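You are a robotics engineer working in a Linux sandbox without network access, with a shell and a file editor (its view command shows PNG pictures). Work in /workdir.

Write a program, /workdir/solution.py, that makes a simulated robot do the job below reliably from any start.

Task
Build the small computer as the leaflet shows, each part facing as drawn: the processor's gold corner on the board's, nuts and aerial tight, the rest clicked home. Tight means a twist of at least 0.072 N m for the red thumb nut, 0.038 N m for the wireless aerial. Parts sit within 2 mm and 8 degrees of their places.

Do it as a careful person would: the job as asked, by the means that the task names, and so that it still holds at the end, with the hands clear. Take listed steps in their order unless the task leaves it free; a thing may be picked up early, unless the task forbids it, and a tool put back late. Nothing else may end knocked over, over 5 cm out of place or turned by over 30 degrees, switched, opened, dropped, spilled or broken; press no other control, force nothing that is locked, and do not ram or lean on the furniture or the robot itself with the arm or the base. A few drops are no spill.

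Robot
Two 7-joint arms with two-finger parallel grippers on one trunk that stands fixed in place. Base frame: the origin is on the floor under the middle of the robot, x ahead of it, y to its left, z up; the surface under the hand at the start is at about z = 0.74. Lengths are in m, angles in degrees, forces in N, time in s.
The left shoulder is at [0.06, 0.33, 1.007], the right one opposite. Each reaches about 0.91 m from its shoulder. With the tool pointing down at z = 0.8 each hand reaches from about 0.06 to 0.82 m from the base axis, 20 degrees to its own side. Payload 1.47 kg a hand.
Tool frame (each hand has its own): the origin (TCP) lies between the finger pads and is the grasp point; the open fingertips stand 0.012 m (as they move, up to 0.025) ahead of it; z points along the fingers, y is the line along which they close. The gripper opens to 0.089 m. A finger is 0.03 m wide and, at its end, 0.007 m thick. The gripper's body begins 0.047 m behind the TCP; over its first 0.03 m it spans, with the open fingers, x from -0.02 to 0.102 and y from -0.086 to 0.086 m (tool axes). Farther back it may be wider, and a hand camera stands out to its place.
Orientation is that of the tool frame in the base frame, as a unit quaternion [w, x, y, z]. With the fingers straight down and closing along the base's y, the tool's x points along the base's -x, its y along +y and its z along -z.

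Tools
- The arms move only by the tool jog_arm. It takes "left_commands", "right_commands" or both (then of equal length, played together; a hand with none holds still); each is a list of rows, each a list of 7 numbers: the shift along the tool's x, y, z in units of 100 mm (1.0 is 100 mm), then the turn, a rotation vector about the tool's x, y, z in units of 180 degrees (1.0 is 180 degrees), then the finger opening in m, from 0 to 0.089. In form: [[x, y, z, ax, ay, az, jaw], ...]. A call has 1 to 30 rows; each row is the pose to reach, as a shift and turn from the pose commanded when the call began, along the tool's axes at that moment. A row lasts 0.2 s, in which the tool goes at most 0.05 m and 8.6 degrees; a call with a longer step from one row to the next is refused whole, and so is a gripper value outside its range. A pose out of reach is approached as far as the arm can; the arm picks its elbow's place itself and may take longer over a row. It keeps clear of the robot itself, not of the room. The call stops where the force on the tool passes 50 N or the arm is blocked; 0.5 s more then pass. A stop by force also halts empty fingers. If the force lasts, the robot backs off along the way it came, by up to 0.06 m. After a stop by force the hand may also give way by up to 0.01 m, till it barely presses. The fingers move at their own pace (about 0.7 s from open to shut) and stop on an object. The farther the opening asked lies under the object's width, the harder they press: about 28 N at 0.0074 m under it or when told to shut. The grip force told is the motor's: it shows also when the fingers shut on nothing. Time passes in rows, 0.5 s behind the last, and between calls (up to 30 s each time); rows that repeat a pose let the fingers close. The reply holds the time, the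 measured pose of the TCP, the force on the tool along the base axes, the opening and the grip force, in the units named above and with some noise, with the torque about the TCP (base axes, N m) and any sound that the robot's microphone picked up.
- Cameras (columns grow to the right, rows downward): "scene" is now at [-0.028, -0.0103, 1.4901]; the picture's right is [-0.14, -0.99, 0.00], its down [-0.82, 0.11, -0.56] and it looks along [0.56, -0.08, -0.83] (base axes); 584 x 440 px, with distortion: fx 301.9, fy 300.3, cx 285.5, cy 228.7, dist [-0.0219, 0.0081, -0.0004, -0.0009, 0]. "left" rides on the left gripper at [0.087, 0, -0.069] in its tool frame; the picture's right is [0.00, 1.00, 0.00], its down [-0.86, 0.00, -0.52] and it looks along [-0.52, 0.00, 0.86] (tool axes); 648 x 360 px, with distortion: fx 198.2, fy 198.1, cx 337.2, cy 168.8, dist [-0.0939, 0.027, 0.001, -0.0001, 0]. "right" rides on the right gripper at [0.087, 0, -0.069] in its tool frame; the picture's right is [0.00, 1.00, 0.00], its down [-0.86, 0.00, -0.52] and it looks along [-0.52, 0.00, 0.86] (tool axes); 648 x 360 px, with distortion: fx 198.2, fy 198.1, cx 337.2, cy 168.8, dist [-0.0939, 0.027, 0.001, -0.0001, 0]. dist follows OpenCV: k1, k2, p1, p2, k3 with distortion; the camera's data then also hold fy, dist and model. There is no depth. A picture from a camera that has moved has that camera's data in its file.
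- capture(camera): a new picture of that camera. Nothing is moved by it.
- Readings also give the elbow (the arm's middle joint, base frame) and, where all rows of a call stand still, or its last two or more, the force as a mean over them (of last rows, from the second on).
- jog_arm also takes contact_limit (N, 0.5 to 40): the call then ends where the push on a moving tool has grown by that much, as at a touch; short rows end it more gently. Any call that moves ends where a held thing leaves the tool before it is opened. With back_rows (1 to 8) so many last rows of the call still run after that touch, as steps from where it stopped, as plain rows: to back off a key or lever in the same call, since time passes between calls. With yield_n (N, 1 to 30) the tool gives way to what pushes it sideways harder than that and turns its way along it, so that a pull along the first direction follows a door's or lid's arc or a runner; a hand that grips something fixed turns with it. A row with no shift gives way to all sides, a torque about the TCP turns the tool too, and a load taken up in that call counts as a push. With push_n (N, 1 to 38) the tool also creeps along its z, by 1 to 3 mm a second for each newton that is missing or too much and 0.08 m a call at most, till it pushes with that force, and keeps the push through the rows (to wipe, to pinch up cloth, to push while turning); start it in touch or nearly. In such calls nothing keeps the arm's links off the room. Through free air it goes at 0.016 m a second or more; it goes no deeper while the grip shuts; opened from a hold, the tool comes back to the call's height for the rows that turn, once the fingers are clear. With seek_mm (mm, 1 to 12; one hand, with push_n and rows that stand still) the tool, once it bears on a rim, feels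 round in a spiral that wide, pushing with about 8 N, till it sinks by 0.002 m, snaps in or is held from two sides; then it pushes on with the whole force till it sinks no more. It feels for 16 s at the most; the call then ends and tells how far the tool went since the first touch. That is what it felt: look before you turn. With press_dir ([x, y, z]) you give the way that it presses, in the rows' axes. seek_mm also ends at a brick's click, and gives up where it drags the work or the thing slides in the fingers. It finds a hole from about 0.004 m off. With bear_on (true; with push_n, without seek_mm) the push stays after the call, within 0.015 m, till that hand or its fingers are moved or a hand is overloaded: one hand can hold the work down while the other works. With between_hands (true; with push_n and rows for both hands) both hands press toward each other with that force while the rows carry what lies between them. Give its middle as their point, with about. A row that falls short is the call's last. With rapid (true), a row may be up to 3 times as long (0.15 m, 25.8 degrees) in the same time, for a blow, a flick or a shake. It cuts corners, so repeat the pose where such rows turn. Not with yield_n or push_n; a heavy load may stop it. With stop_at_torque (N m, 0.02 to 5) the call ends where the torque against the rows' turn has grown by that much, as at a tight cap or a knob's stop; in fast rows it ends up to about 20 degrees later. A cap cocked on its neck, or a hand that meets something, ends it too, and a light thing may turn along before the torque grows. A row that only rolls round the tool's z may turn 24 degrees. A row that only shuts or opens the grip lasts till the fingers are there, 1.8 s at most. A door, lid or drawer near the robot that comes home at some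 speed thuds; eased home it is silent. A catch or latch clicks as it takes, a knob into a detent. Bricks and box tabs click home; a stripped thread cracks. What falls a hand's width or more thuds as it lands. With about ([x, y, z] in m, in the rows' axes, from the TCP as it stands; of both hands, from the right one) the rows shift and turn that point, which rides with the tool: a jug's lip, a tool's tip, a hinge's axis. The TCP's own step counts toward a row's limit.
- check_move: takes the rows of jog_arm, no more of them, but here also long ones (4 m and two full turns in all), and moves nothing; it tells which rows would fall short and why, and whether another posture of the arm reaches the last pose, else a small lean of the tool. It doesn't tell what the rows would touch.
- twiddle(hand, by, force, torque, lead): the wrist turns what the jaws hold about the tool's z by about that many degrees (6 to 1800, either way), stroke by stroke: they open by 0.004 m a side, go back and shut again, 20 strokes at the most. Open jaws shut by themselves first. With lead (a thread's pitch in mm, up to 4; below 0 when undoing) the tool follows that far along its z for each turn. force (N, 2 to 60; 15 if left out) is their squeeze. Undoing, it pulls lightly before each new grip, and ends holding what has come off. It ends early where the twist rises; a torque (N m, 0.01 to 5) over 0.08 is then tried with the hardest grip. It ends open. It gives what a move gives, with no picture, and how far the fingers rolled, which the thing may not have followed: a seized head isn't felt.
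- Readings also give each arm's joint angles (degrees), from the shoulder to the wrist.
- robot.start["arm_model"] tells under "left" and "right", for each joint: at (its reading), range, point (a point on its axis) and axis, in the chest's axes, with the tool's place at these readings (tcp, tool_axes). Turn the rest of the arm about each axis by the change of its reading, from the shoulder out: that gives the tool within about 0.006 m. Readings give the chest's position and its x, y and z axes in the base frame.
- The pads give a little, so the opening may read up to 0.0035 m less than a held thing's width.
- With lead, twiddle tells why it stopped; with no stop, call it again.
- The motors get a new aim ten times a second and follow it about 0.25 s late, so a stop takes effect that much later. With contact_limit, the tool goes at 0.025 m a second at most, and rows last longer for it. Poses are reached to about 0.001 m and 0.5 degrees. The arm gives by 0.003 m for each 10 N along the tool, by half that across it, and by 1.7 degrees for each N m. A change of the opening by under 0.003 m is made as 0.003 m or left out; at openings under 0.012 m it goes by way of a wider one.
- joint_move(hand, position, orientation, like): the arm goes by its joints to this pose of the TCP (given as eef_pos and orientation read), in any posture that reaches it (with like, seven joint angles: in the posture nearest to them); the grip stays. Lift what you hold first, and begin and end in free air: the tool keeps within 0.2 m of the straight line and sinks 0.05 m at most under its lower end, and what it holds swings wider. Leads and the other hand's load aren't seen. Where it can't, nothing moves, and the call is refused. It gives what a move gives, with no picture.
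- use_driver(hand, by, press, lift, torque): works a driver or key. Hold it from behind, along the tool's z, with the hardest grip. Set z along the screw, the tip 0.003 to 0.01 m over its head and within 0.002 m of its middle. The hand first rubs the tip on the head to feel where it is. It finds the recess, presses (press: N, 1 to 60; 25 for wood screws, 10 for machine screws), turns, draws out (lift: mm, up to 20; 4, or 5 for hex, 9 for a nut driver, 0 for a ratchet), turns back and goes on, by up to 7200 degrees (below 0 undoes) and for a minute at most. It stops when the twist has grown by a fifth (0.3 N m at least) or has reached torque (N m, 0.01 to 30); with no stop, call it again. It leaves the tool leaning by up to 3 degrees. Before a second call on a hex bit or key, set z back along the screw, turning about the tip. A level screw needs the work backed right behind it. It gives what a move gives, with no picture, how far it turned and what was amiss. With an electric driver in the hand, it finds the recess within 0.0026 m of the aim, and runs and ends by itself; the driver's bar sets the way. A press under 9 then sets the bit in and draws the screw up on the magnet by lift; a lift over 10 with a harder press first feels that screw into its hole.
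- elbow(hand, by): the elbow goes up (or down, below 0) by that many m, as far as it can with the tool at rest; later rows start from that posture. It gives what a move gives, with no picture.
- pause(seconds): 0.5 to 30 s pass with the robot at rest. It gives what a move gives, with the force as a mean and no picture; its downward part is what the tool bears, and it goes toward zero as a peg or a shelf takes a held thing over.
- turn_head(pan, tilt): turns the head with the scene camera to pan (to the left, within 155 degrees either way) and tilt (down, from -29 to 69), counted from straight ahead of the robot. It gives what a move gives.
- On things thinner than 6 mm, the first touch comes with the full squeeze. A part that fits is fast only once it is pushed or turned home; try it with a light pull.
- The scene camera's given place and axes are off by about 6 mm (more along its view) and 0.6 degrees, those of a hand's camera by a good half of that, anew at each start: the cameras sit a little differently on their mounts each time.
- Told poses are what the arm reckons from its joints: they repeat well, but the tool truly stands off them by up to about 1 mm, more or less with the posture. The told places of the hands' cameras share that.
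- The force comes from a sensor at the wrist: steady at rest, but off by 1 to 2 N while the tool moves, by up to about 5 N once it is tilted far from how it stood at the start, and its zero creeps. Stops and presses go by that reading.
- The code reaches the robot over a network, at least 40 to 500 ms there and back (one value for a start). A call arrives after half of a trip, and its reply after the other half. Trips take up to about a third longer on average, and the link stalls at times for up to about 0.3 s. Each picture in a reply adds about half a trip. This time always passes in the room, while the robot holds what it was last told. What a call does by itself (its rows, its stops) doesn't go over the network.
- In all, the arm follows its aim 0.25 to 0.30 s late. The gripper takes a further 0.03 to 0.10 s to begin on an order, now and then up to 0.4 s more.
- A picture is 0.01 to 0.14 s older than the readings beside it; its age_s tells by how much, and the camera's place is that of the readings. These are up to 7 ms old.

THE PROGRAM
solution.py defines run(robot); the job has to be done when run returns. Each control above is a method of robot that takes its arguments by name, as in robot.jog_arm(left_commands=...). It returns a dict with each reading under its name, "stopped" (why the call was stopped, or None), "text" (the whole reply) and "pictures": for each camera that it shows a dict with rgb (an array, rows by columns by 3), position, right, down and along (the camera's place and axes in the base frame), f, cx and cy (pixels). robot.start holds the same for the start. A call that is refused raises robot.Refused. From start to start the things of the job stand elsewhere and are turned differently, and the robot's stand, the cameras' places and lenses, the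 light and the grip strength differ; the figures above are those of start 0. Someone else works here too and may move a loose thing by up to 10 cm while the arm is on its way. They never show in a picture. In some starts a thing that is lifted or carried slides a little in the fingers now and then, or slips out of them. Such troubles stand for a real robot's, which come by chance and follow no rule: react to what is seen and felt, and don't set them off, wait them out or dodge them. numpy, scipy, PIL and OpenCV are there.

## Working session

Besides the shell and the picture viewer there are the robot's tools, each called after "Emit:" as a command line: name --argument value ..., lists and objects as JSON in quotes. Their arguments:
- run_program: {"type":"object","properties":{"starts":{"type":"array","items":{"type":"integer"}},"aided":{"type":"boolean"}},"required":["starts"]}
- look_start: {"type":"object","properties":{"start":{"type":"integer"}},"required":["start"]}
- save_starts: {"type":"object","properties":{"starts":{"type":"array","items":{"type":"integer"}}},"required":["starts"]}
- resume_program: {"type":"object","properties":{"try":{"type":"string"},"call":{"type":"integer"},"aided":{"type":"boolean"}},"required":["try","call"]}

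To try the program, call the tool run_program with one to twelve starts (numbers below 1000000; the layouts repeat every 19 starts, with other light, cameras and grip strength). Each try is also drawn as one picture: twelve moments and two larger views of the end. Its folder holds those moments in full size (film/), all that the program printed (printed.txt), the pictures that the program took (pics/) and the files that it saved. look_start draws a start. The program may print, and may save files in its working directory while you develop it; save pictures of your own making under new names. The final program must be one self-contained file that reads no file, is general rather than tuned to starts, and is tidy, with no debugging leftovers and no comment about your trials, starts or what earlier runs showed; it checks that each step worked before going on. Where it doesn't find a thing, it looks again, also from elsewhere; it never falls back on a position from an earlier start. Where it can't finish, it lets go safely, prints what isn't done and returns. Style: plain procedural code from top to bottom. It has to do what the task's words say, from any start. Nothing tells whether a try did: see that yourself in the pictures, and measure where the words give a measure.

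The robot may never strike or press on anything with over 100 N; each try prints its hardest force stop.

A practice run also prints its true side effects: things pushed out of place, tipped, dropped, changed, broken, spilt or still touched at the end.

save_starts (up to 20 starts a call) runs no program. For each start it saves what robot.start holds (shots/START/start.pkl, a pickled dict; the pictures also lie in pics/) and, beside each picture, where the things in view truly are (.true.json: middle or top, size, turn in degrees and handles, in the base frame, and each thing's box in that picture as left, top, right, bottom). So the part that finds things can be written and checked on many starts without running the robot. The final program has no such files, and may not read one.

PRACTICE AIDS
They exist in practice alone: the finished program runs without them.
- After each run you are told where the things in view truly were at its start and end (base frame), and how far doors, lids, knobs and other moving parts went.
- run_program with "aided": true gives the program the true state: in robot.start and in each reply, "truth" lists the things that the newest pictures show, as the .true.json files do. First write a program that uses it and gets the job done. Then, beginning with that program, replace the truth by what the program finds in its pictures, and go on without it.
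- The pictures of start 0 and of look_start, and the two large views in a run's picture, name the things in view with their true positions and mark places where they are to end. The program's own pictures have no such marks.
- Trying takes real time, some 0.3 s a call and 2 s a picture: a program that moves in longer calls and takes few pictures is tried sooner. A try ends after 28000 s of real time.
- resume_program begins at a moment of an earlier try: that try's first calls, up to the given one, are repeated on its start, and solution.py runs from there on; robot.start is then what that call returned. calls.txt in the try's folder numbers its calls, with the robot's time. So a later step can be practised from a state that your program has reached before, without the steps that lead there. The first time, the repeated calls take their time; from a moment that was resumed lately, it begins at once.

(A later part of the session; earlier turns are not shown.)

```bash
cd /workdir && cat src/g_pick.py
```

```text
# ---------------------------------------------------------------- choosing grips

# A grip holds the tool's pose in the part's frame, the width of the part there and how shaky the hold is.
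# Costs have no unit: 1 is a slight awkwardness, and HOPELESS is not worth a try.
HOPELESS = 80
FINGER_ROOMS = (5.0, 2.2)


def fitting_grips(kind):
    """The grips with which a part is fitted."""
    return [{"tool": pointing(tips, yaw + flip) @ shift(slide, 0, -tip_depth(width)), "width": width,
             "shaky": shaky + abs(slide) / 3, "use": "fitting"}
            for tips, yaws, width, shaky in GRIPS[kind] for yaw in yaws for flip in (0, 180)
            for slide in ((0, -9, 9) if kind == "spacer" else (0,))]


def pinch_lines(kind, pose):
    """The places where a part can be pinched along a nearly level line, as upright tool poses with the widths."""
    level = np.degrees(np.arctan2(pose[2, 1], pose[2, 0]))
    for (point, axis, width), flip in itertools.product(PINCHES[kind], (1, -1)):
        for spin in level + np.arange(0, 180, 30) if kind in ROUND and axis < 2 else [0]:
            across = flip * (pose @ turn(z=spin))[:3, axis]
            if abs(across[2]) < (0.3 if kind in ROUND else 0.72):
                upright, sideways = shift(*apply(pose, point)), unit(np.cross([0, 0, 1], across))
                upright[:3, :3] = np.c_[sideways, across, np.cross(sideways, across)]
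                yield upright, width


def pinching_grips(kind, pose, others):
    """Other grips for a part as it lies, each as deep as what is under the part allows."""
    for (upright, width), lean, slide in itertools.product(pinch_lines(kind, pose), (0, -12, 12, -25, 25, -40, 40), (0, -9, 9, -12, 12)):
        fingers = gripper_shape(width + 2)
        for depth in (7, 5.5, 4.3, 3, 1.7):
            tool = upright @ turn(y=lean) @ shift(slide, 0, depth - tip_depth(width))
            if bottom_of(fingers, tool) > TABLE + depth / 5 - 0.2 and clearance(fingers, tool, [(SHAPES[kind], pose), *others]) > 0.3:
                shaky = (abs(slide) / 9) ** 3 + 9 / depth + (slide / depth) ** 2 / 2
                yield {"tool": inverse(pose) @ tool, "width": width, "shaky": shaky, "use": "pinch"}
                break


def rough_grips(kind, pose, others):
    """Grips that only straddle some of a part, which then shifts as the fingers shut."""
    points = apply(pose, samples_of(SHAPES[kind], 500)["points"])
    for yaw, lean in itertools.product(range(0, 180, 15), [(0, 0), (25, 0), (-25, 0), (0, 25), (0, -25)]):
        axes = pointing(points.mean(0), yaw) @ turn(*lean)
        local = apply(inverse(axes), points)
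        for slide in np.linspace(local[:, 0].min() - 5, local[:, 0].max() + 5, 7):
            slab = local[abs(local[:, 0] - slide) < 16]
            for depth in (35, 25, 16, 10, 6, 3.5):
                tip = slab[:, 2].min() + depth
                low, high = (slab[pick(np.where(slab[:, 2] < tip + 1, slab[:, 1], np.nan))] for pick in (np.nanargmin, np.nanargmax))
                width, tips = high[1] - low[1], axes @ shift(slide, (low[1] + high[1]) / 2, tip)
                swept = [block(0, 0, 14, width / 2 + 8, -30, tip_depth(width / 2) - tip_depth(width))]
                if 1 < width < 80 and bottom_of(swept, tips) > TABLE and clearance(swept, tips, others) > 0:
                    yield from ({"tool": inverse(pose) @ tips @ turn(z=flip) @ shift(z=-tip_depth(width)), "width": round(width),
                                 "shaky": 32 + 30 / depth - 14 * unit(high - low)[1], "use": "rough"} for flip in (0, 180))
                    break


def reach_cost(hand, tool):
    """How awkward a tool pose is for the arm."""
    stretch, roll = arm_at(hand, tool)
    return (abs(roll) / 100 + max(abs(roll) - 145, 0) + (180 - tilt(tool)) / 15 + max(stretch - 490, 160 - stretch, 0) / 25
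            + max(stretch - 630, 2 * (138 - stretch), 0) / 2)


@functools.lru_cache(maxsize=64)
def open_hand(width, room):
    """All that a hand takes up while it shuts on a width from some room on either side."""
    return gripper_shape(min(width + 2 * room, WIDE_OPEN)) + gripper_shape(width)[2::5] + CAMERA_AND_WRIST


def crowding(tool, width, others):
    """How awkwardly close the open hand comes to the table and other things, and the best room for its fingers."""
    costs = []
    for room in FINGER_ROOMS:
        shape = open_hand(width, room)
        gaps = [clearance(shape, tool, [thing]) for thing in others]
        cost = sum(max(12 - gap, 0) / 3 + 5 * max(1.5 - gap, 0) + 15 * max(-gap, 0) for gap in gaps)
        costs.append((cost + 20 * max(TABLE - bottom_of(shape, tool), 0) + FINGER_ROOMS[0] - room, room))
        if min(gaps, default=9) > 1.5:
            break
    return min(costs)


def cheapest(options, rest):
    """Among (cost, option) pairs, the cheapest as completed by a slow function that adds the rest of the cost."""
    best = (HOPELESS, None)
    for cost, option in sorted(options, key=first):
        if cost < best[0]:
            more, completed = rest(option, best[0] - cost)
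            best = min(best, (cost + more, completed), key=first)
    return best


def seat_turns(name):
    return range(0, 360, 20) if kind_of(name) in ROUND else (0, 180) if name == "heat sink" else (0,)


def fitting_costs(job, name, seat, grip):
    """For each hand, how awkward it is to fit the part with this grip."""
    seated = job["poses"]["frame"] @ seat
    tools = [seated @ turn(z=yaw) @ grip["tool"] for yaw in seat_turns(name)]
    tight = 0 if kind_of(name) in ROUND else crowding(shift(z=5) @ tools[0], grip["width"] - 3, things_round(job, name, seated))[0]
    return [min(tight, 25) + min(reach_cost(hand, tool) for tool in tools) for hand in job["hands"]]


def setting_down(name, grip):
    """How little is gained by setting a part down from this grip, and the tool's lean with which it's done best."""
    kind, options = kind_of(name), []
    for lean in range(-70, 71, 5):
        tool = DOWN @ turn(y=lean)
        part = tool @ inverse(grip["tool"])
        fall = max(bottom_of(SHAPES[kind], part) - bottom_of(open_hand(grip["width"], 4), tool) + 0.5, 0)
        askew = abs(wrap(tilt(part), 180 if kind == "spacer" else 360))
        options.append((abs(lean) / 15 + 3 * fall + (8 + askew / 8 + 10 * (askew > 25) if kind in STURDY else 35), lean))
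    return min(options)


def meeting_pose(giver, held, taken, place):
    """The pose of a part that changes hands, in which each tool leans in from its own side."""
    left = unit(giver["side"] * (taken[:3, 2] - held[:3, 2]) + 1e-6)
    up = square_to(-held[:3, 2] - taken[:3, 2] - 0.05 * held[:3, 0], left)
    pose = shift(*place)
    pose[:3, :3] = np.cross(left, up), left, up
    return pose @ shift(*-(held + taken)[:3, 3] / 2)


def handing_over(job, giver, grip, takings, limit):
    """How awkward it is to pass a part from a grip to the best of the other hand's (cost, grip) pairs, and that grip."""
    def reach(taken):
        meeting = meeting_pose(giver, grip["tool"], taken["tool"], (430, 0, TABLE + 150))
        return reach_cost(giver, meeting @ grip["tool"]) + reach_cost(other_hand(job, giver), meeting @ taken["tool"])

    def tightness(taken, _):
        high = shift(z=2 * TABLE)
        return crowding(high @ taken["tool"], taken["width"], [(open_hand(grip["width"], 4), high @ grip["tool"])])[0], taken
    options = [(cost + taken["shaky"] + reach(taken), taken) for cost, taken in takings]
    return cheapest([option for option in options if option[0] < limit], tightness)


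def plan_pick(job, name, seat):
    """The best way to take a part, if there is one: the hand, its grip and opening, and what comes next."""
    kind, pose = kind_of(name), job["poses"][name]
    others, fittings = things_round(job, name, pose, 220), fitting_grips(kind)
    costs = np.array([fitting_costs(job, name, seat, grip) for grip in fittings]).T

    def options(grips, costs):
        for hand, hand_costs in zip(job["hands"], costs):
            for grip, cost in zip(grips, hand_costs):
                tool = pose @ grip["tool"]
                failures = sum(np.exp(-length(to_six(inverse(tool) @ tried)) / 12) for by, tried in job["failed"] if by == hand["name"])
                way = length(to_six(inverse(hand["pose"]) @ tool)) / 400
                yield cost + grip["shaky"] + reach_cost(hand, tool) + 15 * failures + way, {"hand": hand, "grip": grip}

    def rest(plan, limit):
        hand, grip = plan["hand"], plan["grip"]
        cost, room = crowding(pose @ grip["tool"], grip["width"], others)
        more, next_grip = 0, None
        if grip["use"] == "rough":
            more = 20 * max(0.5 - clearance(gripper_shape(grip["width"] + 2 * room), grip["tool"], [(SHAPES[kind], shift())]), 0)
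        if grip["use"] == "pinch" and cost < limit:
            more = setting_down(name, grip)[0]
            if kind not in ("spacer", "nut"):
                takings = zip(costs[int(hand is job["hands"][0])], fittings)
                more, next_grip = min((more, None), handing_over(job, hand, grip, takings, min(more, limit - cost + 8)), key=first)
            more -= 8
        return cost + more, dict(plan, opening=grip["width"] + 2 * room, next_grip=next_grip)
    best = cheapest(options(fittings, costs), rest)
    for limit, more_grips in [(14, pinching_grips), (35, rough_grips)]:
        if best[0] > limit + costs.min():
            grips = list(more_grips(kind, pose, things_round(job, name, pose, 25)))
            best = min(best, cheapest(options(grips, np.full((2, len(grips)), 8 + costs.min())), rest), key=first)
    log("plan", name, *([best[1]["hand"]["name"], "cost %.1f" % best[0], best[1]["grip"]["width"], best[1]["opening"], wrist_angles(best[1]["hand"], pose @ best[1]["grip"]["tool"]), best[1]["grip"]["tool"][:3, 3], "handover" if best[1]["next_grip"] else best[1]["grip"]["use"]] if best[1] else ["NONE"]))  # DEV
    return best[1]


# ---------------------------------------------------------------- picking up and putting down


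def turn_fan_as_drawn(job, view):
    """Notes which of its four sides the fan turns where, by its seven blades."""
    angles = np.radians(np.arange(0, 360, 3))
    ring = np.vstack([np.c_[radius * np.cos(angles), radius * np.sin(angles), 0 * angles + 11] for radius in (14, 17)])
    colour = sample(view["image"], pixels_of(view, apply(job["poses"]["fan"], ring))[None])[0]
    phase = np.degrees(np.angle((colour[:, 2] - colour[:, 0]) @ np.exp(7j * np.tile(angles, 2)))) / 7
    yaw = min((0, 90, 180, 270), key=lambda yaw: abs(wrap(phase - yaw - 1.3, 360 / 7)))
    log("fan phase", phase, yaw, wrap(phase - yaw - 1.3, 360 / 7))  # DEV
    job["poses"]["fan"] = job["poses"]["fan"] @ turn(z=yaw)


def hover_over(job, name, grip):
    """The tool pose short of a grip from which the camera sees the part before the fingers."""
    depth = tip_depth(grip["width"]) - bottom_of(shape_of(name), inverse(grip["tool"]))
    return job["poses"][name] @ grip["tool"] @ shift(z=-depth - 22)


def close_on(job, hand, name, grip):
    """Moves from the hover onto the part and shuts the fingers, or else draws back. Tells whether they hold it."""
    goal, hover, opening = job["poses"][name] @ grip["tool"], hover_over(job, name, grip), hand["opening"]
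    move(hand, hover @ shift(z=12), goal, step=5, rest=1, contact_limit=5)
    miss = to_six(inverse(hand["pose"]) @ goal)
    if length(miss) < 2.5:
        set_opening(hand, 0 if grip["use"] == "rough" else grip["width"] - 12)
        log("closed", name, hand["width"], grip["width"], miss, hand["force"])  # DEV
        if is_gripping(hand) and (grip["use"] == "rough" or -4 < hand["width"] - grip["width"] < 2):
            hand.update(holds=name, load=from_six(miss * [1, 0, 1, 0, 1, 0]) @ inverse(grip["tool"]), held_width=hand["width"])
            job["rides on"].pop(name, None)
            return True
        set_opening(hand, max(opening, hand["width"] + 4))
    log("MISSED", name, miss)  # DEV
    job["failed"].append((hand["name"], goal))
    move(hand, hand["aim"] @ shift(z=-length((hover - hand["aim"])[:3, 3])), step=10)
    return False


def look_before_taking(job, hand, name):
    """Corrects a part's pose by a view from the hover. Tells whether the part is there."""
    view = take_view(hand)
    if name in job["rides on"]:
        return fit_group(job, "holder", [view])
    seen = fit_loose(job, name, [view], 6)
    if seen and name == "fan" and tilt(job["poses"][name]) < 30:
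        turn_fan_as_drawn(job, view)
    return seen


def take_hold(job, name, seat):
    """Goes to a part whose place is noted, looks at it closely and grips it. Gives the plan by which it did, if any."""
    for _ in range(8):
        plan, before = plan_pick(job, name, seat), job["poses"][name]
        if not plan:
            break
        hand, hover, goal = plan["hand"], hover_over(job, name, plan["grip"]), before @ plan["grip"]["tool"]
        make_ready(job, hand)
        if not reaches(hand, *crossing(job, hand, hover, plan["opening"]), hover, goal):
            job["failed"] += [(hand["name"], goal @ turn(z=roll)) for roll in range(0, 360, 15)]
            continue
        travel(job, hand, hover, plan["opening"])
        if not look_before_taking(job, hand, name) and name != job["just found"]:
            if name in job["rides on"] and find_group_again(job, "holder"):
                job["just found"] = name
                continue
            break
        change = to_six(inverse(goal) @ job["poses"][name] @ plan["grip"]["tool"])
        if length(change[:3]) < 4 and length(change[3:]) < 10:
            if close_on(job, hand, name, plan["grip"]):
                return plan
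            break
    forget(job, name)
    return None


def lift(job, hand):
    """Raises the held part, or lets go of a stray one that is caught on something. Tells whether it came along."""
    name = hand["holds"]
    care = {"contact_limit": 7 if name == "board" else 4} if name in job["last seen"] else {}
    if not move(hand, shift(z=30) @ hand["aim"], step=10, **care) and care and still_holds(job, hand):
        log("CAUGHT", name)  # DEV
        job["failed"].append((hand["name"], hand["pose"]))
        let_go(job, hand, 45)
        forget(job, name)
    return still_holds(job, hand)


def let_go(job, hand, rise):
    """Opens the fingers and draws back."""
    relax(hand)
    hand["holds"] = None
    set_opening(hand, hand["held_width"] + 8)
    move(hand, hand["aim"] @ shift(z=-rise), step=15, rest=1)


def put_down(job, hand):
    """Sets the held part down on a clear part of the table, as upright as the grip allows."""
    name, table = hand["holds"], job["table"]
    shape, others = shape_of(name), things_but(job, name)
    _, lean = setting_down(name, {"tool": inverse(hand["load"]), "width": hand["held_width"]})
    options = []
    for yaw in range(0, 360, 30):
        tool = pointing([0, 0, 0], yaw) @ turn(y=lean)
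        tool = shift(*-middle_of(shape, tool @ hand["load"])[:2], -bottom_of(shape, tool @ hand["load"])) @ tool
        for place in lattice(30, 240, 540, 0) + [480, 0, TABLE]:
            goal = shift(*place) @ tool
            to_edge = (table["limits"] - corners_of(shape[:1], goal @ hand["load"]) @ table["normals"].T)[:, :4].min()
            reach = reach_cost(hand, goal) + reach_cost(hand, pointing(place, easiest_yaw(hand, place)))
            options.append((reach + max(70 - to_edge, 0) / 4 + length(to_six(inverse(hand["pose"]) @ goal)) / 150, goal))

    def tightness(goal, limit):
        gap = clearance(shape[:1], goal @ hand["load"], others)
        cost = max(45 - gap, 0) / 5 + 3 * max(8 - gap, 0)
        return cost + (crowding(goal, hand["held_width"], others)[0] if cost < limit else 0), goal
    for _ in range(6):
        cost, goal = cheapest(options, tightness)
        if goal is None or reaches(hand, *crossing(job, hand, goal, 0), goal):
            break
        options = [option for option in options if length(to_six(inverse(goal) @ option[1])) > 70]
    if goal is None:
        goal = shift(z=TABLE - bottom_of(shape, job["poses"][name])) @ hand["pose"]
    log("put down", name, "cost %.1f" % cost, goal[:3, 3], wrist_angles(hand, goal))  # DEV
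    travel(job, hand, shift(z=12) @ goal)
    if hand["holds"]:
        move(hand, shift(z=-4) @ goal, step=2, contact_limit=2.5)
    if still_holds(job, hand):
        let_go(job, hand, 45)
        forget(job, name)


def slip_in(view, hand, tool, others=()):
    """How the part that a hand at a tool pose holds has slid about its pads, as a view shows, and the support."""
    name, pads = hand["holds"], shift(z=tip_depth(hand["width"]) - 8)
    shape, start = placed(shape_of(name), inverse(pads) @ hand["load"]), tool @ pads
    leeway, tilts = [2, 0.3, 3, 0.3, 3, 0.3], lattice(3, 0, 18)
    if name == "board":
        leeway, tilts = [2, 1, 3, 3, 3, 1], np.r_[lattice(1.5, 9, 0), lattice(1.5, 0, 9)]
    found, edges = refine(shape, start, [view], leeway, others)
    slides = lattice(1, 9, 0, 10) @ tool[:3, :3].T
    far = search(shape, [start @ turn(*angles) for angles in tilts], [view], slides, others)
    far, far_edges = refine(shape, far, [view], leeway, others, 1.5)
    log("load", name, to_six(inverse(start) @ found), "edges %.2f" % edges, to_six(inverse(start) @ far), "edges %.2f" % far_edges)  # DEV
    if far_edges > edges + 0.1:
        found, edges = far, far_edges
    return to_six(inverse(start) @ found), edges


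def note_slip(job, hand, slip):
    pads = shift(z=tip_depth(hand["width"]) - 8)
    hand["load"] = pads @ from_six(slip) @ inverse(pads) @ hand["load"]
    job["poses"][hand["holds"]] = hand["pose"] @ hand["load"]


def inspect_load(job, hand):
    """Shows the held part to the other hand's camera and notes how it sits. Tells whether it can be fitted so.

    It is shown from two opposite sides, so that the errors of the arms cancel.
    """
    looker, side, others = other_hand(job, hand), hand["side"], things_but(job, hand["holds"])
    depth = middle_of(shape_of(hand["holds"]), hand["load"])[2]
    shown = [pointing([400, 0, TABLE + depth + 90], side * yaw) for yaw in (15, 195)]
    looking = pointing([400, -side * 130, TABLE + 110], 90 * side) @ turn(y=-30)
    while min(*[clearance(hand_shape(hand, 0), tool, others) for tool in shown],
              clearance(hand_shape(looker, WIDE_OPEN), looking, others)) < 30:
        *shown, looking = (shift(z=10) @ tool for tool in (*shown, looking))
    fits = []
    for tool in shown:
        if travel(job, hand, tool) and travel(job, looker, looking) and still_holds(job, hand):
            fits.append(slip_in(take_view(looker), hand, hand["pose"], [(gripper_shape(hand["width"]), hand["pose"])]))
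    park(job, looker)
    if len(fits) < 2 or not still_holds(job, hand):
        return False
    (slip, edges), (other_slip, other_edges) = fits
    log("inspected", (slip + other_slip) / 2, slip - other_slip)  # DEV
    if min(edges, other_edges) < 0.35 or length(slip - other_slip) > 8:
        return False
    note_slip(job, hand, (slip + other_slip) / 2)
    return tilt(hand["load"]) > 165


def take_from(job, giver, taker, grip):
    """Grips the part that the other hand holds out. Tells whether that worked."""
    name = giver["holds"]
    view = take_view(giver)
    note_slip(job, giver, slip_in(view, giver, view["tool"])[0])
    travel(job, taker, hover_over(job, name, grip), grip["width"] + 15)
    if not still_holds(job, giver):
        return False
    view, pose = take_view(taker), job["poses"][name]
    gripper = [solid if k % 5 == 2 else faint(solid) for k, solid in enumerate(gripper_shape(giver["width"]))]
    shape = shape_of(name) + placed(gripper, inverse(giver["load"]))
    found, edges = refine(shape, search(shape, [pose], [view], lattice(1, 3, 3, 3)), [view], [2, 2, 2, 0.4, 0.4, 0.4])
    log("meeting", to_six(inverse(pose) @ found), edges)  # DEV
    job["poses"][name] = found
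    return close_on(job, taker, name, grip)


def change_hands(job, giver, grip):
    """Passes the held part to the other hand over a clear place. Gives that hand if it holds the part."""
    name, taker = giver["holds"], other_hand(job, giver)
    held, taken, others = inverse(giver["load"]), grip["tool"], things_but(job, name)

    def tightness(pose, _):
        room = clearance(shape_of(name), at_height(pose, TABLE), others)
        return (max(80 - room, 0) / 20 + crowding(shift(z=-40) @ pose @ held, giver["held_width"], others)[0]
                + crowding(shift(z=-40) @ pose @ taken, grip["width"], others)[0]), pose
    meetings = [meeting_pose(giver, held, taken, place) for place in lattice(60, 120, 240, 60) + [430, 0, TABLE + 190]]
    _, meeting = cheapest([(reach_cost(giver, pose @ held) + reach_cost(taker, pose @ taken) + (pose[2, 3] - TABLE) / 30, pose)
                           for pose in meetings], tightness)
    if meeting is None or not travel(job, giver, meeting @ held):
        return None
    if not any(giver["holds"] and take_from(job, giver, taker, grip) for _ in range(2)):
        move(taker, taker["aim"] @ shift(z=-60))
        park(job, taker)
        return None
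    let_go(job, giver, 70)
    park(job, giver)
    return taker if still_holds(job, taker) else None
```

```bash
cd /workdir && cat src/h_job.py; cat dev/xa.py dev/x5.py dev/mk.py dev/steps.sh
```

```text
# ---------------------------------------------------------------- fitting

PROBES = [(1.6, 0), (-1.6, 0), (0, 1.6), (0, -1.6), (3.2, 0), (-3.2, 0), (1.6, 1.6), (1.6, -1.6), (-1.6, 1.6), (-1.6, -1.6)]


def off_seat(job, name, seat):
    """How far a part is from its seat: sideways, upward and in its turn."""
    off = inverse(job["poses"]["frame"] @ seat) @ job["poses"][name]
    yaw = min(abs(wrap(heading(off) - yaw)) for yaw in seat_turns(name)) * (kind_of(name) not in ROUND)
    return length(off[:2, 3]), off[2, 3], max(tilt(off), yaw)


def is_seated(job, name, seat):
    aside, above, turned = off_seat(job, name, seat)
    return aside < 1.8 and abs(above) < 1.5 and turned < (1.2 if name == "board" else 4)


def note_seated(job, name, seat):
    job["poses"][name], job["rides on"][name] = job["poses"]["frame"] @ seat, "frame"


def bring_over(job, hand, seat, entry):
    """Carries the held part to just over its seat. Gives the tool's pose with the part seated, if it got there."""
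    name = hand["holds"]

    def tool_at(yaw):
        return job["poses"]["frame"] @ seat @ turn(z=yaw) @ inverse(hand["load"])

    def cost(yaw):
        tool = tool_at(yaw)
        tight = crowding(shift(z=4) @ tool, hand["held_width"], things_round(job, name, tool))[0]
        if kind_of(name) in TWISTS:
            return tight + reach_cost(hand, tool) + abs(arm_at(hand, tool @ turn(z=100))[1]) / 20
        return tight + reach_cost(hand, tool) - tool[:2, 0] @ (tool - job["poses"]["frame"])[:2, 3] / 100
    yaw = min(seat_turns(name), key=cost)
    travel(job, hand, shift(z=entry + 14) @ tool_at(yaw))
    if not hand["holds"]:
        return None
    view = take_view(hand)
    if name == "board":
        note_slip(job, hand, slip_in(view, hand, view["tool"])[0])
    if kind_of(name) in ("spacer", "nut"):
        slip, edges = slip_in(view, hand, view["tool"])
        if edges < 0.6 or abs(slip[0]) > 3:
            return None
    job["frame lost"] = not fit_group(job, "frame", [view])
    return None if job["frame lost"] else tool_at(yaw)


def height_over(hand, tool):
    return hand["pose"][2, 3] - tool[2, 3]


def lower_onto(hand, tool, entry):
    """Brings the held part down on its seat from just above, till it bears on something."""
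    if height_over(hand, tool) < entry + 8:
        above = at_height(tool, max(hand["pose"][2, 3], tool[2, 3] + entry) + 4)
        move(hand, at_height(hand["aim"], above[2, 3]), above, step=4, rest=1)
    elif not move(hand, shift(z=entry + 3) @ tool, step=4, rest=1, contact_limit=4):
        return
    if is_gripping(hand):
        move(hand, shift(z=-3) @ tool, step=1.5, contact_limit=3)


def slide_in(hand, tool, rim):
    """Leans lightly on a part that bears on its seat's rim. Tells whether it is past the rim."""
    if height_over(hand, tool) > rim - 2.5:
        push(hand, 4)
    if rim - 2.5 < height_over(hand, tool) < rim - 1.2:
        push(hand, 9)
    log("fed", to_six(inverse(tool) @ hand["pose"]), hand["force"], hand["torque"])  # DEV
    return height_over(hand, tool) < rim - 2.5


def start_thread(hand):
    """Gives the held part half a turn under a light push. Tells whether it then withstands a light pull."""
    start = hand["aim"]
    for _ in range(2):
        play(hand, [hand["aim"] @ turn(z=angle) for angle in range(10, 101, 10)], push_n=3)
    bearing = hand["pose"]
    for rise in (1.5, 3):
        move(hand, shift(z=rise) @ bearing, rest=2)
        log("pulled", to_six(inverse(bearing) @ hand["pose"]), hand["force"])  # DEV
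        if hand["force"][2] > 1.3:
            move(hand, bearing, rest=1)
            return True
    move(hand, at_height(start, bearing[2, 3] + 4))
    return False


def feed_in(job, hand, seat, entry):
    """Enters the held part at its seat: by sight, by sight again, then by feel. Gives the tool's pose when seated."""
    kind, rim, tool, away = kind_of(hand["holds"]), entry, None, 1
    for attempt, (x, y) in enumerate([(0, 0), (0, 0), *PROBES]):
        if attempt == 1 and kind in (*TOPS, "aerial") and not inspect_load(job, hand):
            break
        if attempt < 2:
            tool = bring_over(job, hand, seat, entry)
        if tool is None:
            break
        lower_onto(hand, tool @ shift(away * x, y), entry)
        if not still_holds(job, hand):
            break
        log("lowered", to_six(inverse(tool) @ hand["pose"]), hand["force"])  # DEV
        if kind == "processor" or (start_thread(hand) if kind in TWISTS else slide_in(hand, tool, rim)):
            return tool
        if not still_holds(job, hand) or (attempt > 0 and height_over(hand, tool) > entry + 4):
            break
        if attempt == 1:
            rim, away = max(rim, height_over(hand, tool)), -1 if hand["torque"][1] > 0 else 1
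    return None


def tighten(hand, twist):
    """Screws the held part down till the twist is reached twice running. Tells whether it was."""
    tight, lowest = 0, hand["pose"][2, 3] - 4
    for _ in range(7):
        reply = hand["robot"].twiddle(hand=hand["name"], by=1800, force=25, torque=twist, lead=0.7)
        note_readings(hand, reply)
        log_move(hand, hand["pose"], "twiddle stop", reply)  # DEV
        hand.update(holds=None, opening=hand["width"])
        tight = tight + 1 if "rose to the torque" in str(reply["stopped"]) else 0
        if tight == 2:
            break
        if hand["pose"][2, 3] < lowest - 1:
            move(hand, at_height(hand["aim"], lowest))
    return tight == 2


def push_home(hand, tool, clicks):
    """Pushes harder and harder till there have been more clicks or the fingers slide. Tells whether it clicked."""
    for force in (12, 24, 38):
        if hand["clicks"] == clicks and height_over(hand, tool) > -2.5 - force / 12:
            push(hand, force)
    return hand["clicks"] > clicks


def press_home(job, hand, name):
    """Presses a part in its seat with the fingertips. Tells whether it clicked or went all the way."""
    opening, clicks = max(hand["held_width"] - 13, 0), hand["clicks"]
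    top = apply(job["poses"][name], TOPS[kind_of(name)])
    tool = pointing(top, wrist_angles(hand, hand["aim"])[0]) @ shift(0, 0 if opening else 3.7, -tip_depth(opening))
    move(hand, at_height(hand["aim"], tool[2, 3] + 30), shift(z=30) @ tool, step=10)
    set_opening(hand, opening)
    touched = not move(hand, shift(z=-3) @ tool, step=3, contact_limit=3) and height_over(hand, tool) < 8
    log("touched", to_six(inverse(tool) @ hand["pose"]), hand["force"], hand["torque"])  # DEV
    home = touched and (push_home(hand, tool, clicks) or abs(height_over(hand, tool)) < 0.8)
    log("pressed", home, to_six(inverse(tool) @ hand["pose"]), hand["force"])  # DEV
    relax(hand)
    move(hand, shift(z=30) @ hand["aim"], step=10)
    return home


def seen_in_seat(job, name, seat, view):
    """Tells whether the view shows a part in its seat."""
    kind, pose = kind_of(name), job["poses"][name]
    others = things_round(job, name, pose)
    job["poses"][name], edges = refine(SHAPES[kind], pose, [view], [1, 1, 1, 2, 2, 0.01 if kind in ROUND else 2], others)
    colours = likeness(SHAPES[kind], job["poses"][name], [view], others)
    log("seated", name, to_six(inverse(pose) @ job["poses"][name]), "edges %.2f colours %.2f" % (edges, colours))  # DEV
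    seen = edges + colours > 1.15 and is_seated(job, name, seat)
    note_seated(job, name, seat)
    return seen


def fit_part(job, hand, seat, tool, clicks):
    """Sends a part that has entered its seat home and lets go of it. Tells whether it is home.

    The clicks are those that the hand had heard before the part entered.
    """
    name, kind = hand["holds"], kind_of(hand["holds"])
    clicked = kind in TOPS and push_home(hand, tool, clicks)
    tight = kind not in TWISTS or tighten(hand, TWISTS[kind])
    log("home", clicked, tight, to_six(inverse(tool) @ hand["pose"]), hand["force"])  # DEV
    let_go(job, hand, 45)
    note_seated(job, name, seat)
    view = take_view(hand)
    fit_group(job, "frame", [view])
    if (clicked or press_home(job, hand, name)) if kind in TOPS else (tight and seen_in_seat(job, name, seat, view)):
        return True
    if kind in TWISTS and tight:
        job["tight"].add(name)
    forget(job, name)
    return False


# ---------------------------------------------------------------- the job


def lies_under_board(job, name):
    return clearance(shape_of(name), shift(z=20) @ job["poses"][name], [(SHAPES["board"], job["poses"]["board"])]) < -1


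def set_board_aside(job):
    """Takes the board off its stand, to get at what lies under its rim."""
    job["board aside"] = True
    plan = take_hold(job, "board", BOARD_SEAT)
    if plan and lift(job, plan["hand"]):
        put_down(job, plan["hand"])
    look_again(job, "board")


def find_part(job, name):
    """Makes sure that the places of the frame and of a part are noted and the part is free. Tells whether they are."""
    if job["frame lost"]:
        job["frame lost"] = not find_group_again(job, "frame")
    job["just found"] = name if name not in job["poses"] and look_again(job, name) else None
    if kind_of(name) == "spacer" and not job["board aside"] and (name not in job["poses"] or lies_under_board(job, name)):
        set_board_aside(job)
        return find_part(job, name)
    return name in job["poses"] and not job["frame lost"]


def try_to_fit(job, name, seat, entry):
    """One try at a step, from taking the part to checking it in its seat. Tells whether it is home."""
    kind = kind_of(name)
    if (kind not in (*TOPS, *TWISTS) or name in job["tight"]) and is_seated(job, name, seat):
        note_seated(job, name, seat)
        return True
    plan = take_hold(job, name, seat)
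    if not plan:
        return False
    hand, (aside, above, turned) = plan["hand"], off_seat(job, name, seat)
    if kind in TWISTS and plan["grip"]["use"] == "fitting" and aside < 2 and above < entry + 1 and turned < 8:
        return fit_part(job, hand, seat, shift(z=-above) @ hand["pose"], hand["clicks"])
    if not lift(job, hand):
        return False
    if plan["grip"]["use"] != "fitting":
        hand = plan["next_grip"] and change_hands(job, hand, plan["next_grip"])
        if not hand or kind in STURDY:
            return False
    if (plan["next_grip"] or kind == "drive") and not inspect_load(job, hand):
        return False
    clicks = hand["clicks"]
    tool = feed_in(job, hand, seat, entry)
    return tool is not None and fit_part(job, hand, seat, tool, clicks)


def do_step(job, kind, seat, entry):
    """Fits the next part of a kind. Tells whether it is home."""
    name = next(name for name in PARTS if kind_of(name) == kind and job["rides on"].get(name) != "frame")
    job["failed"], searches = [], 0
    for _ in range(9):
        if not find_part(job, name):
            searches += 1
        elif try_to_fit(job, name, seat, entry):
            return True
        for hand in job["hands"]:
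            if still_holds(job, hand):
                put_down(job, hand)
        if searches == 2:
            break
    return False


def run(robot):
    job = {"hands": [new_hand(robot, "left"), new_hand(robot, "right")], "poses": {}, "rides on": {}, "last seen": {},
           "failed": [], "tight": set(), "just found": None, "frame lost": False, "board aside": False,
           "chance": np.random.default_rng(0)}
    job = resumed(job, robot)  # DEV
    steps = list(STEPS)
    if job["poses"] or any(take_stock(job, offset) for offset in (0, 25, -20)):  # DEV
    #FINAL if any(take_stock(job, offset) for offset in (0, 25, -20)):
        while steps and (skip_step(job, len(STEPS) - len(steps), steps[0][0]) or do_step(job, *steps[0])):  # DEV
        #FINAL while steps and do_step(job, *steps[0]):
            steps.pop(0)
    for hand in job["hands"]:
        park(job, hand)
    print("Not done: " + ", ".join(kind for kind, _, _ in steps) if steps else "The computer is built.")

SKIP=(6,7,8); SALT=0; P_DROP=0; DROP=(); SLIDE=("spacer","nut","heat sink","fan","memory","power module","aerial","drive")

# practice injector: opens the fingers on the way (drop) or grips off the believed place (slide)
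_rng = None; _done = set(); _lift, _close_on = lift, close_on
def _R(job):
    global _rng
    if _rng is None: _rng = np.random.default_rng(int(abs(job["hands"][0]["robot"].start["left_eef_pos"][0]) * 1e4) + int(abs(job["poses"]["frame"][0, 3])) + SALT)
    return _rng
def close_on(job, hand, name, grip):
    if kind_of(name) in SLIDE and ("s", name) not in _done and grip["use"]=="fitting" and not other_hand(job, hand)["holds"]:
        _done.add(("s", name)); r = _R(job); big = kind_of(name) in TOPS or name == "aerial"
        off = shift(r.uniform(-2, 2), 0, -r.uniform(2, 5)) @ shift(z=15) @ turn(y=r.uniform(-5, 5) * big) @ shift(z=-15)
        log("INJECT slide", name, to_six(inverse(shift(z=-15) @ off @ shift(z=15))))
        ok = _close_on(job, hand, name, dict(grip, tool=grip["tool"] @ off))
        if ok: hand["load"] = hand["load"] @ grip["tool"] @ off @ inverse(grip["tool"])
        return ok
    return _close_on(job, hand, name, grip)
def lift(job, hand):
    name = hand["holds"]; ok = _lift(job, hand)
    if ok and name in DROP and name not in _done:
        _done.add(name); r = _R(job)
        if r.random() < P_DROP:
            seat = job["poses"]["frame"] @ next(s for k, s, _ in STEPS if k == kind_of(name))
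            goal = shift(*(seat - hand["pose"] @ hand["load"])[:3, 3] + [0, 0, 20]) @ hand["aim"]
            a, b = crossing(job, hand, goal, 0); share = r.uniform(-0.4, 0.9)
            log("INJECT drop", name, "%.2f" % share)
            if share > -0.2: move(hand, a)
            path = line_to(hand, a, shift(*(b - a)[:3, 3] * share) @ a, 25) if share > 0 else [hand["aim"]]
            rows = rows_for(hand, (path + path[-1:])[:29])
            for row in list(rows.values())[0][-2:]: row[6] = min(hand["width"] + 7, 89) / 1000
            note_readings(hand, hand["robot"].jog_arm(**rows)); move(hand, shift(z=45) @ hand["aim"]) if not hand.update(holds=None, opening=hand["width"]) else 0
            job["poses"][name] = hand["pose"] @ hand["load"]; forget(job, name)
            return False
    return ok
_do_step = do_step
def do_step(job, kind, seat, entry):
    name = next(name for name in PARTS if kind_of(name) == kind and job["rides on"].get(name) != "frame")
    ok = _do_step(job, kind, seat, entry)
    if not ok:
        log("FAILED", name); print("FAILED", name)
        if kind in ("spacer", "nut", "memory"): PARTS.remove(name); PARTS.append(name)
    return ok or kind != "board"
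import sys,glob,re,base64,zlib
# mk.py            dev build;  mk.py RUN CALL [extra.py]  dev build that resumes;  mk.py final
a=sys.argv[1:]; parts=[open(f).read() for f in sorted(glob.glob('/workdir/src/*.py'))]
if a==['final']:
    s=''.join(l for l in ''.join(parts).splitlines(True) if '# DEV' not in l).replace('#FINAL ','')
else:
    extra=[open(x).read() for x in a if x.endswith('.py')]; a=[x for x in a if not x.endswith('.py')]
    r=(int(a[1]),base64.b64encode(zlib.compress(open(f'/workdir/runs/{a[0]}/mark_{a[1]}.pkl','rb').read())).decode()) if a else None
    s=parts[0]+f'\nRESUME={r!r}\n'+open('/workdir/dev/devlog.py').read()+''.join(parts[1:]+extra)
compile(s,'s','exec'); open('/workdir/solution.py','w').write(s); print(len(s.splitlines()),'lines')
#!/bin/bash
# steps.sh RUN...: calls per step and notable events
for r in "$@"; do echo -n "$r: "; awk '{c=substr($2,2)+0} /MARK step/{if(n!="")printf "%s@%d:%d%s ", n, s, c-s, ev; n=substr($6,1,2); s=c; ev=""} / LOST /{ev=ev"L"} / MISSED /{ev=ev"M"} / put down /{ev=ev"P"} / sighted /{ev=ev"s"} / check /{ev=ev"c"} / pressed /{ev=ev"p"} / inspected /{ev=ev"i"} /INJECT drop/{ev=ev"D"} / meeting /{ev=ev"H"} / fed /{ev=ev"f"} /fell short/{ev=ev"F"} END{printf "%s@%d:%d%s\n", n, s, c-s, ev}' /workdir/runs/$r/log.txt | sed -E 's/([0-9])f( |$)/\1\2/g'; done
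```

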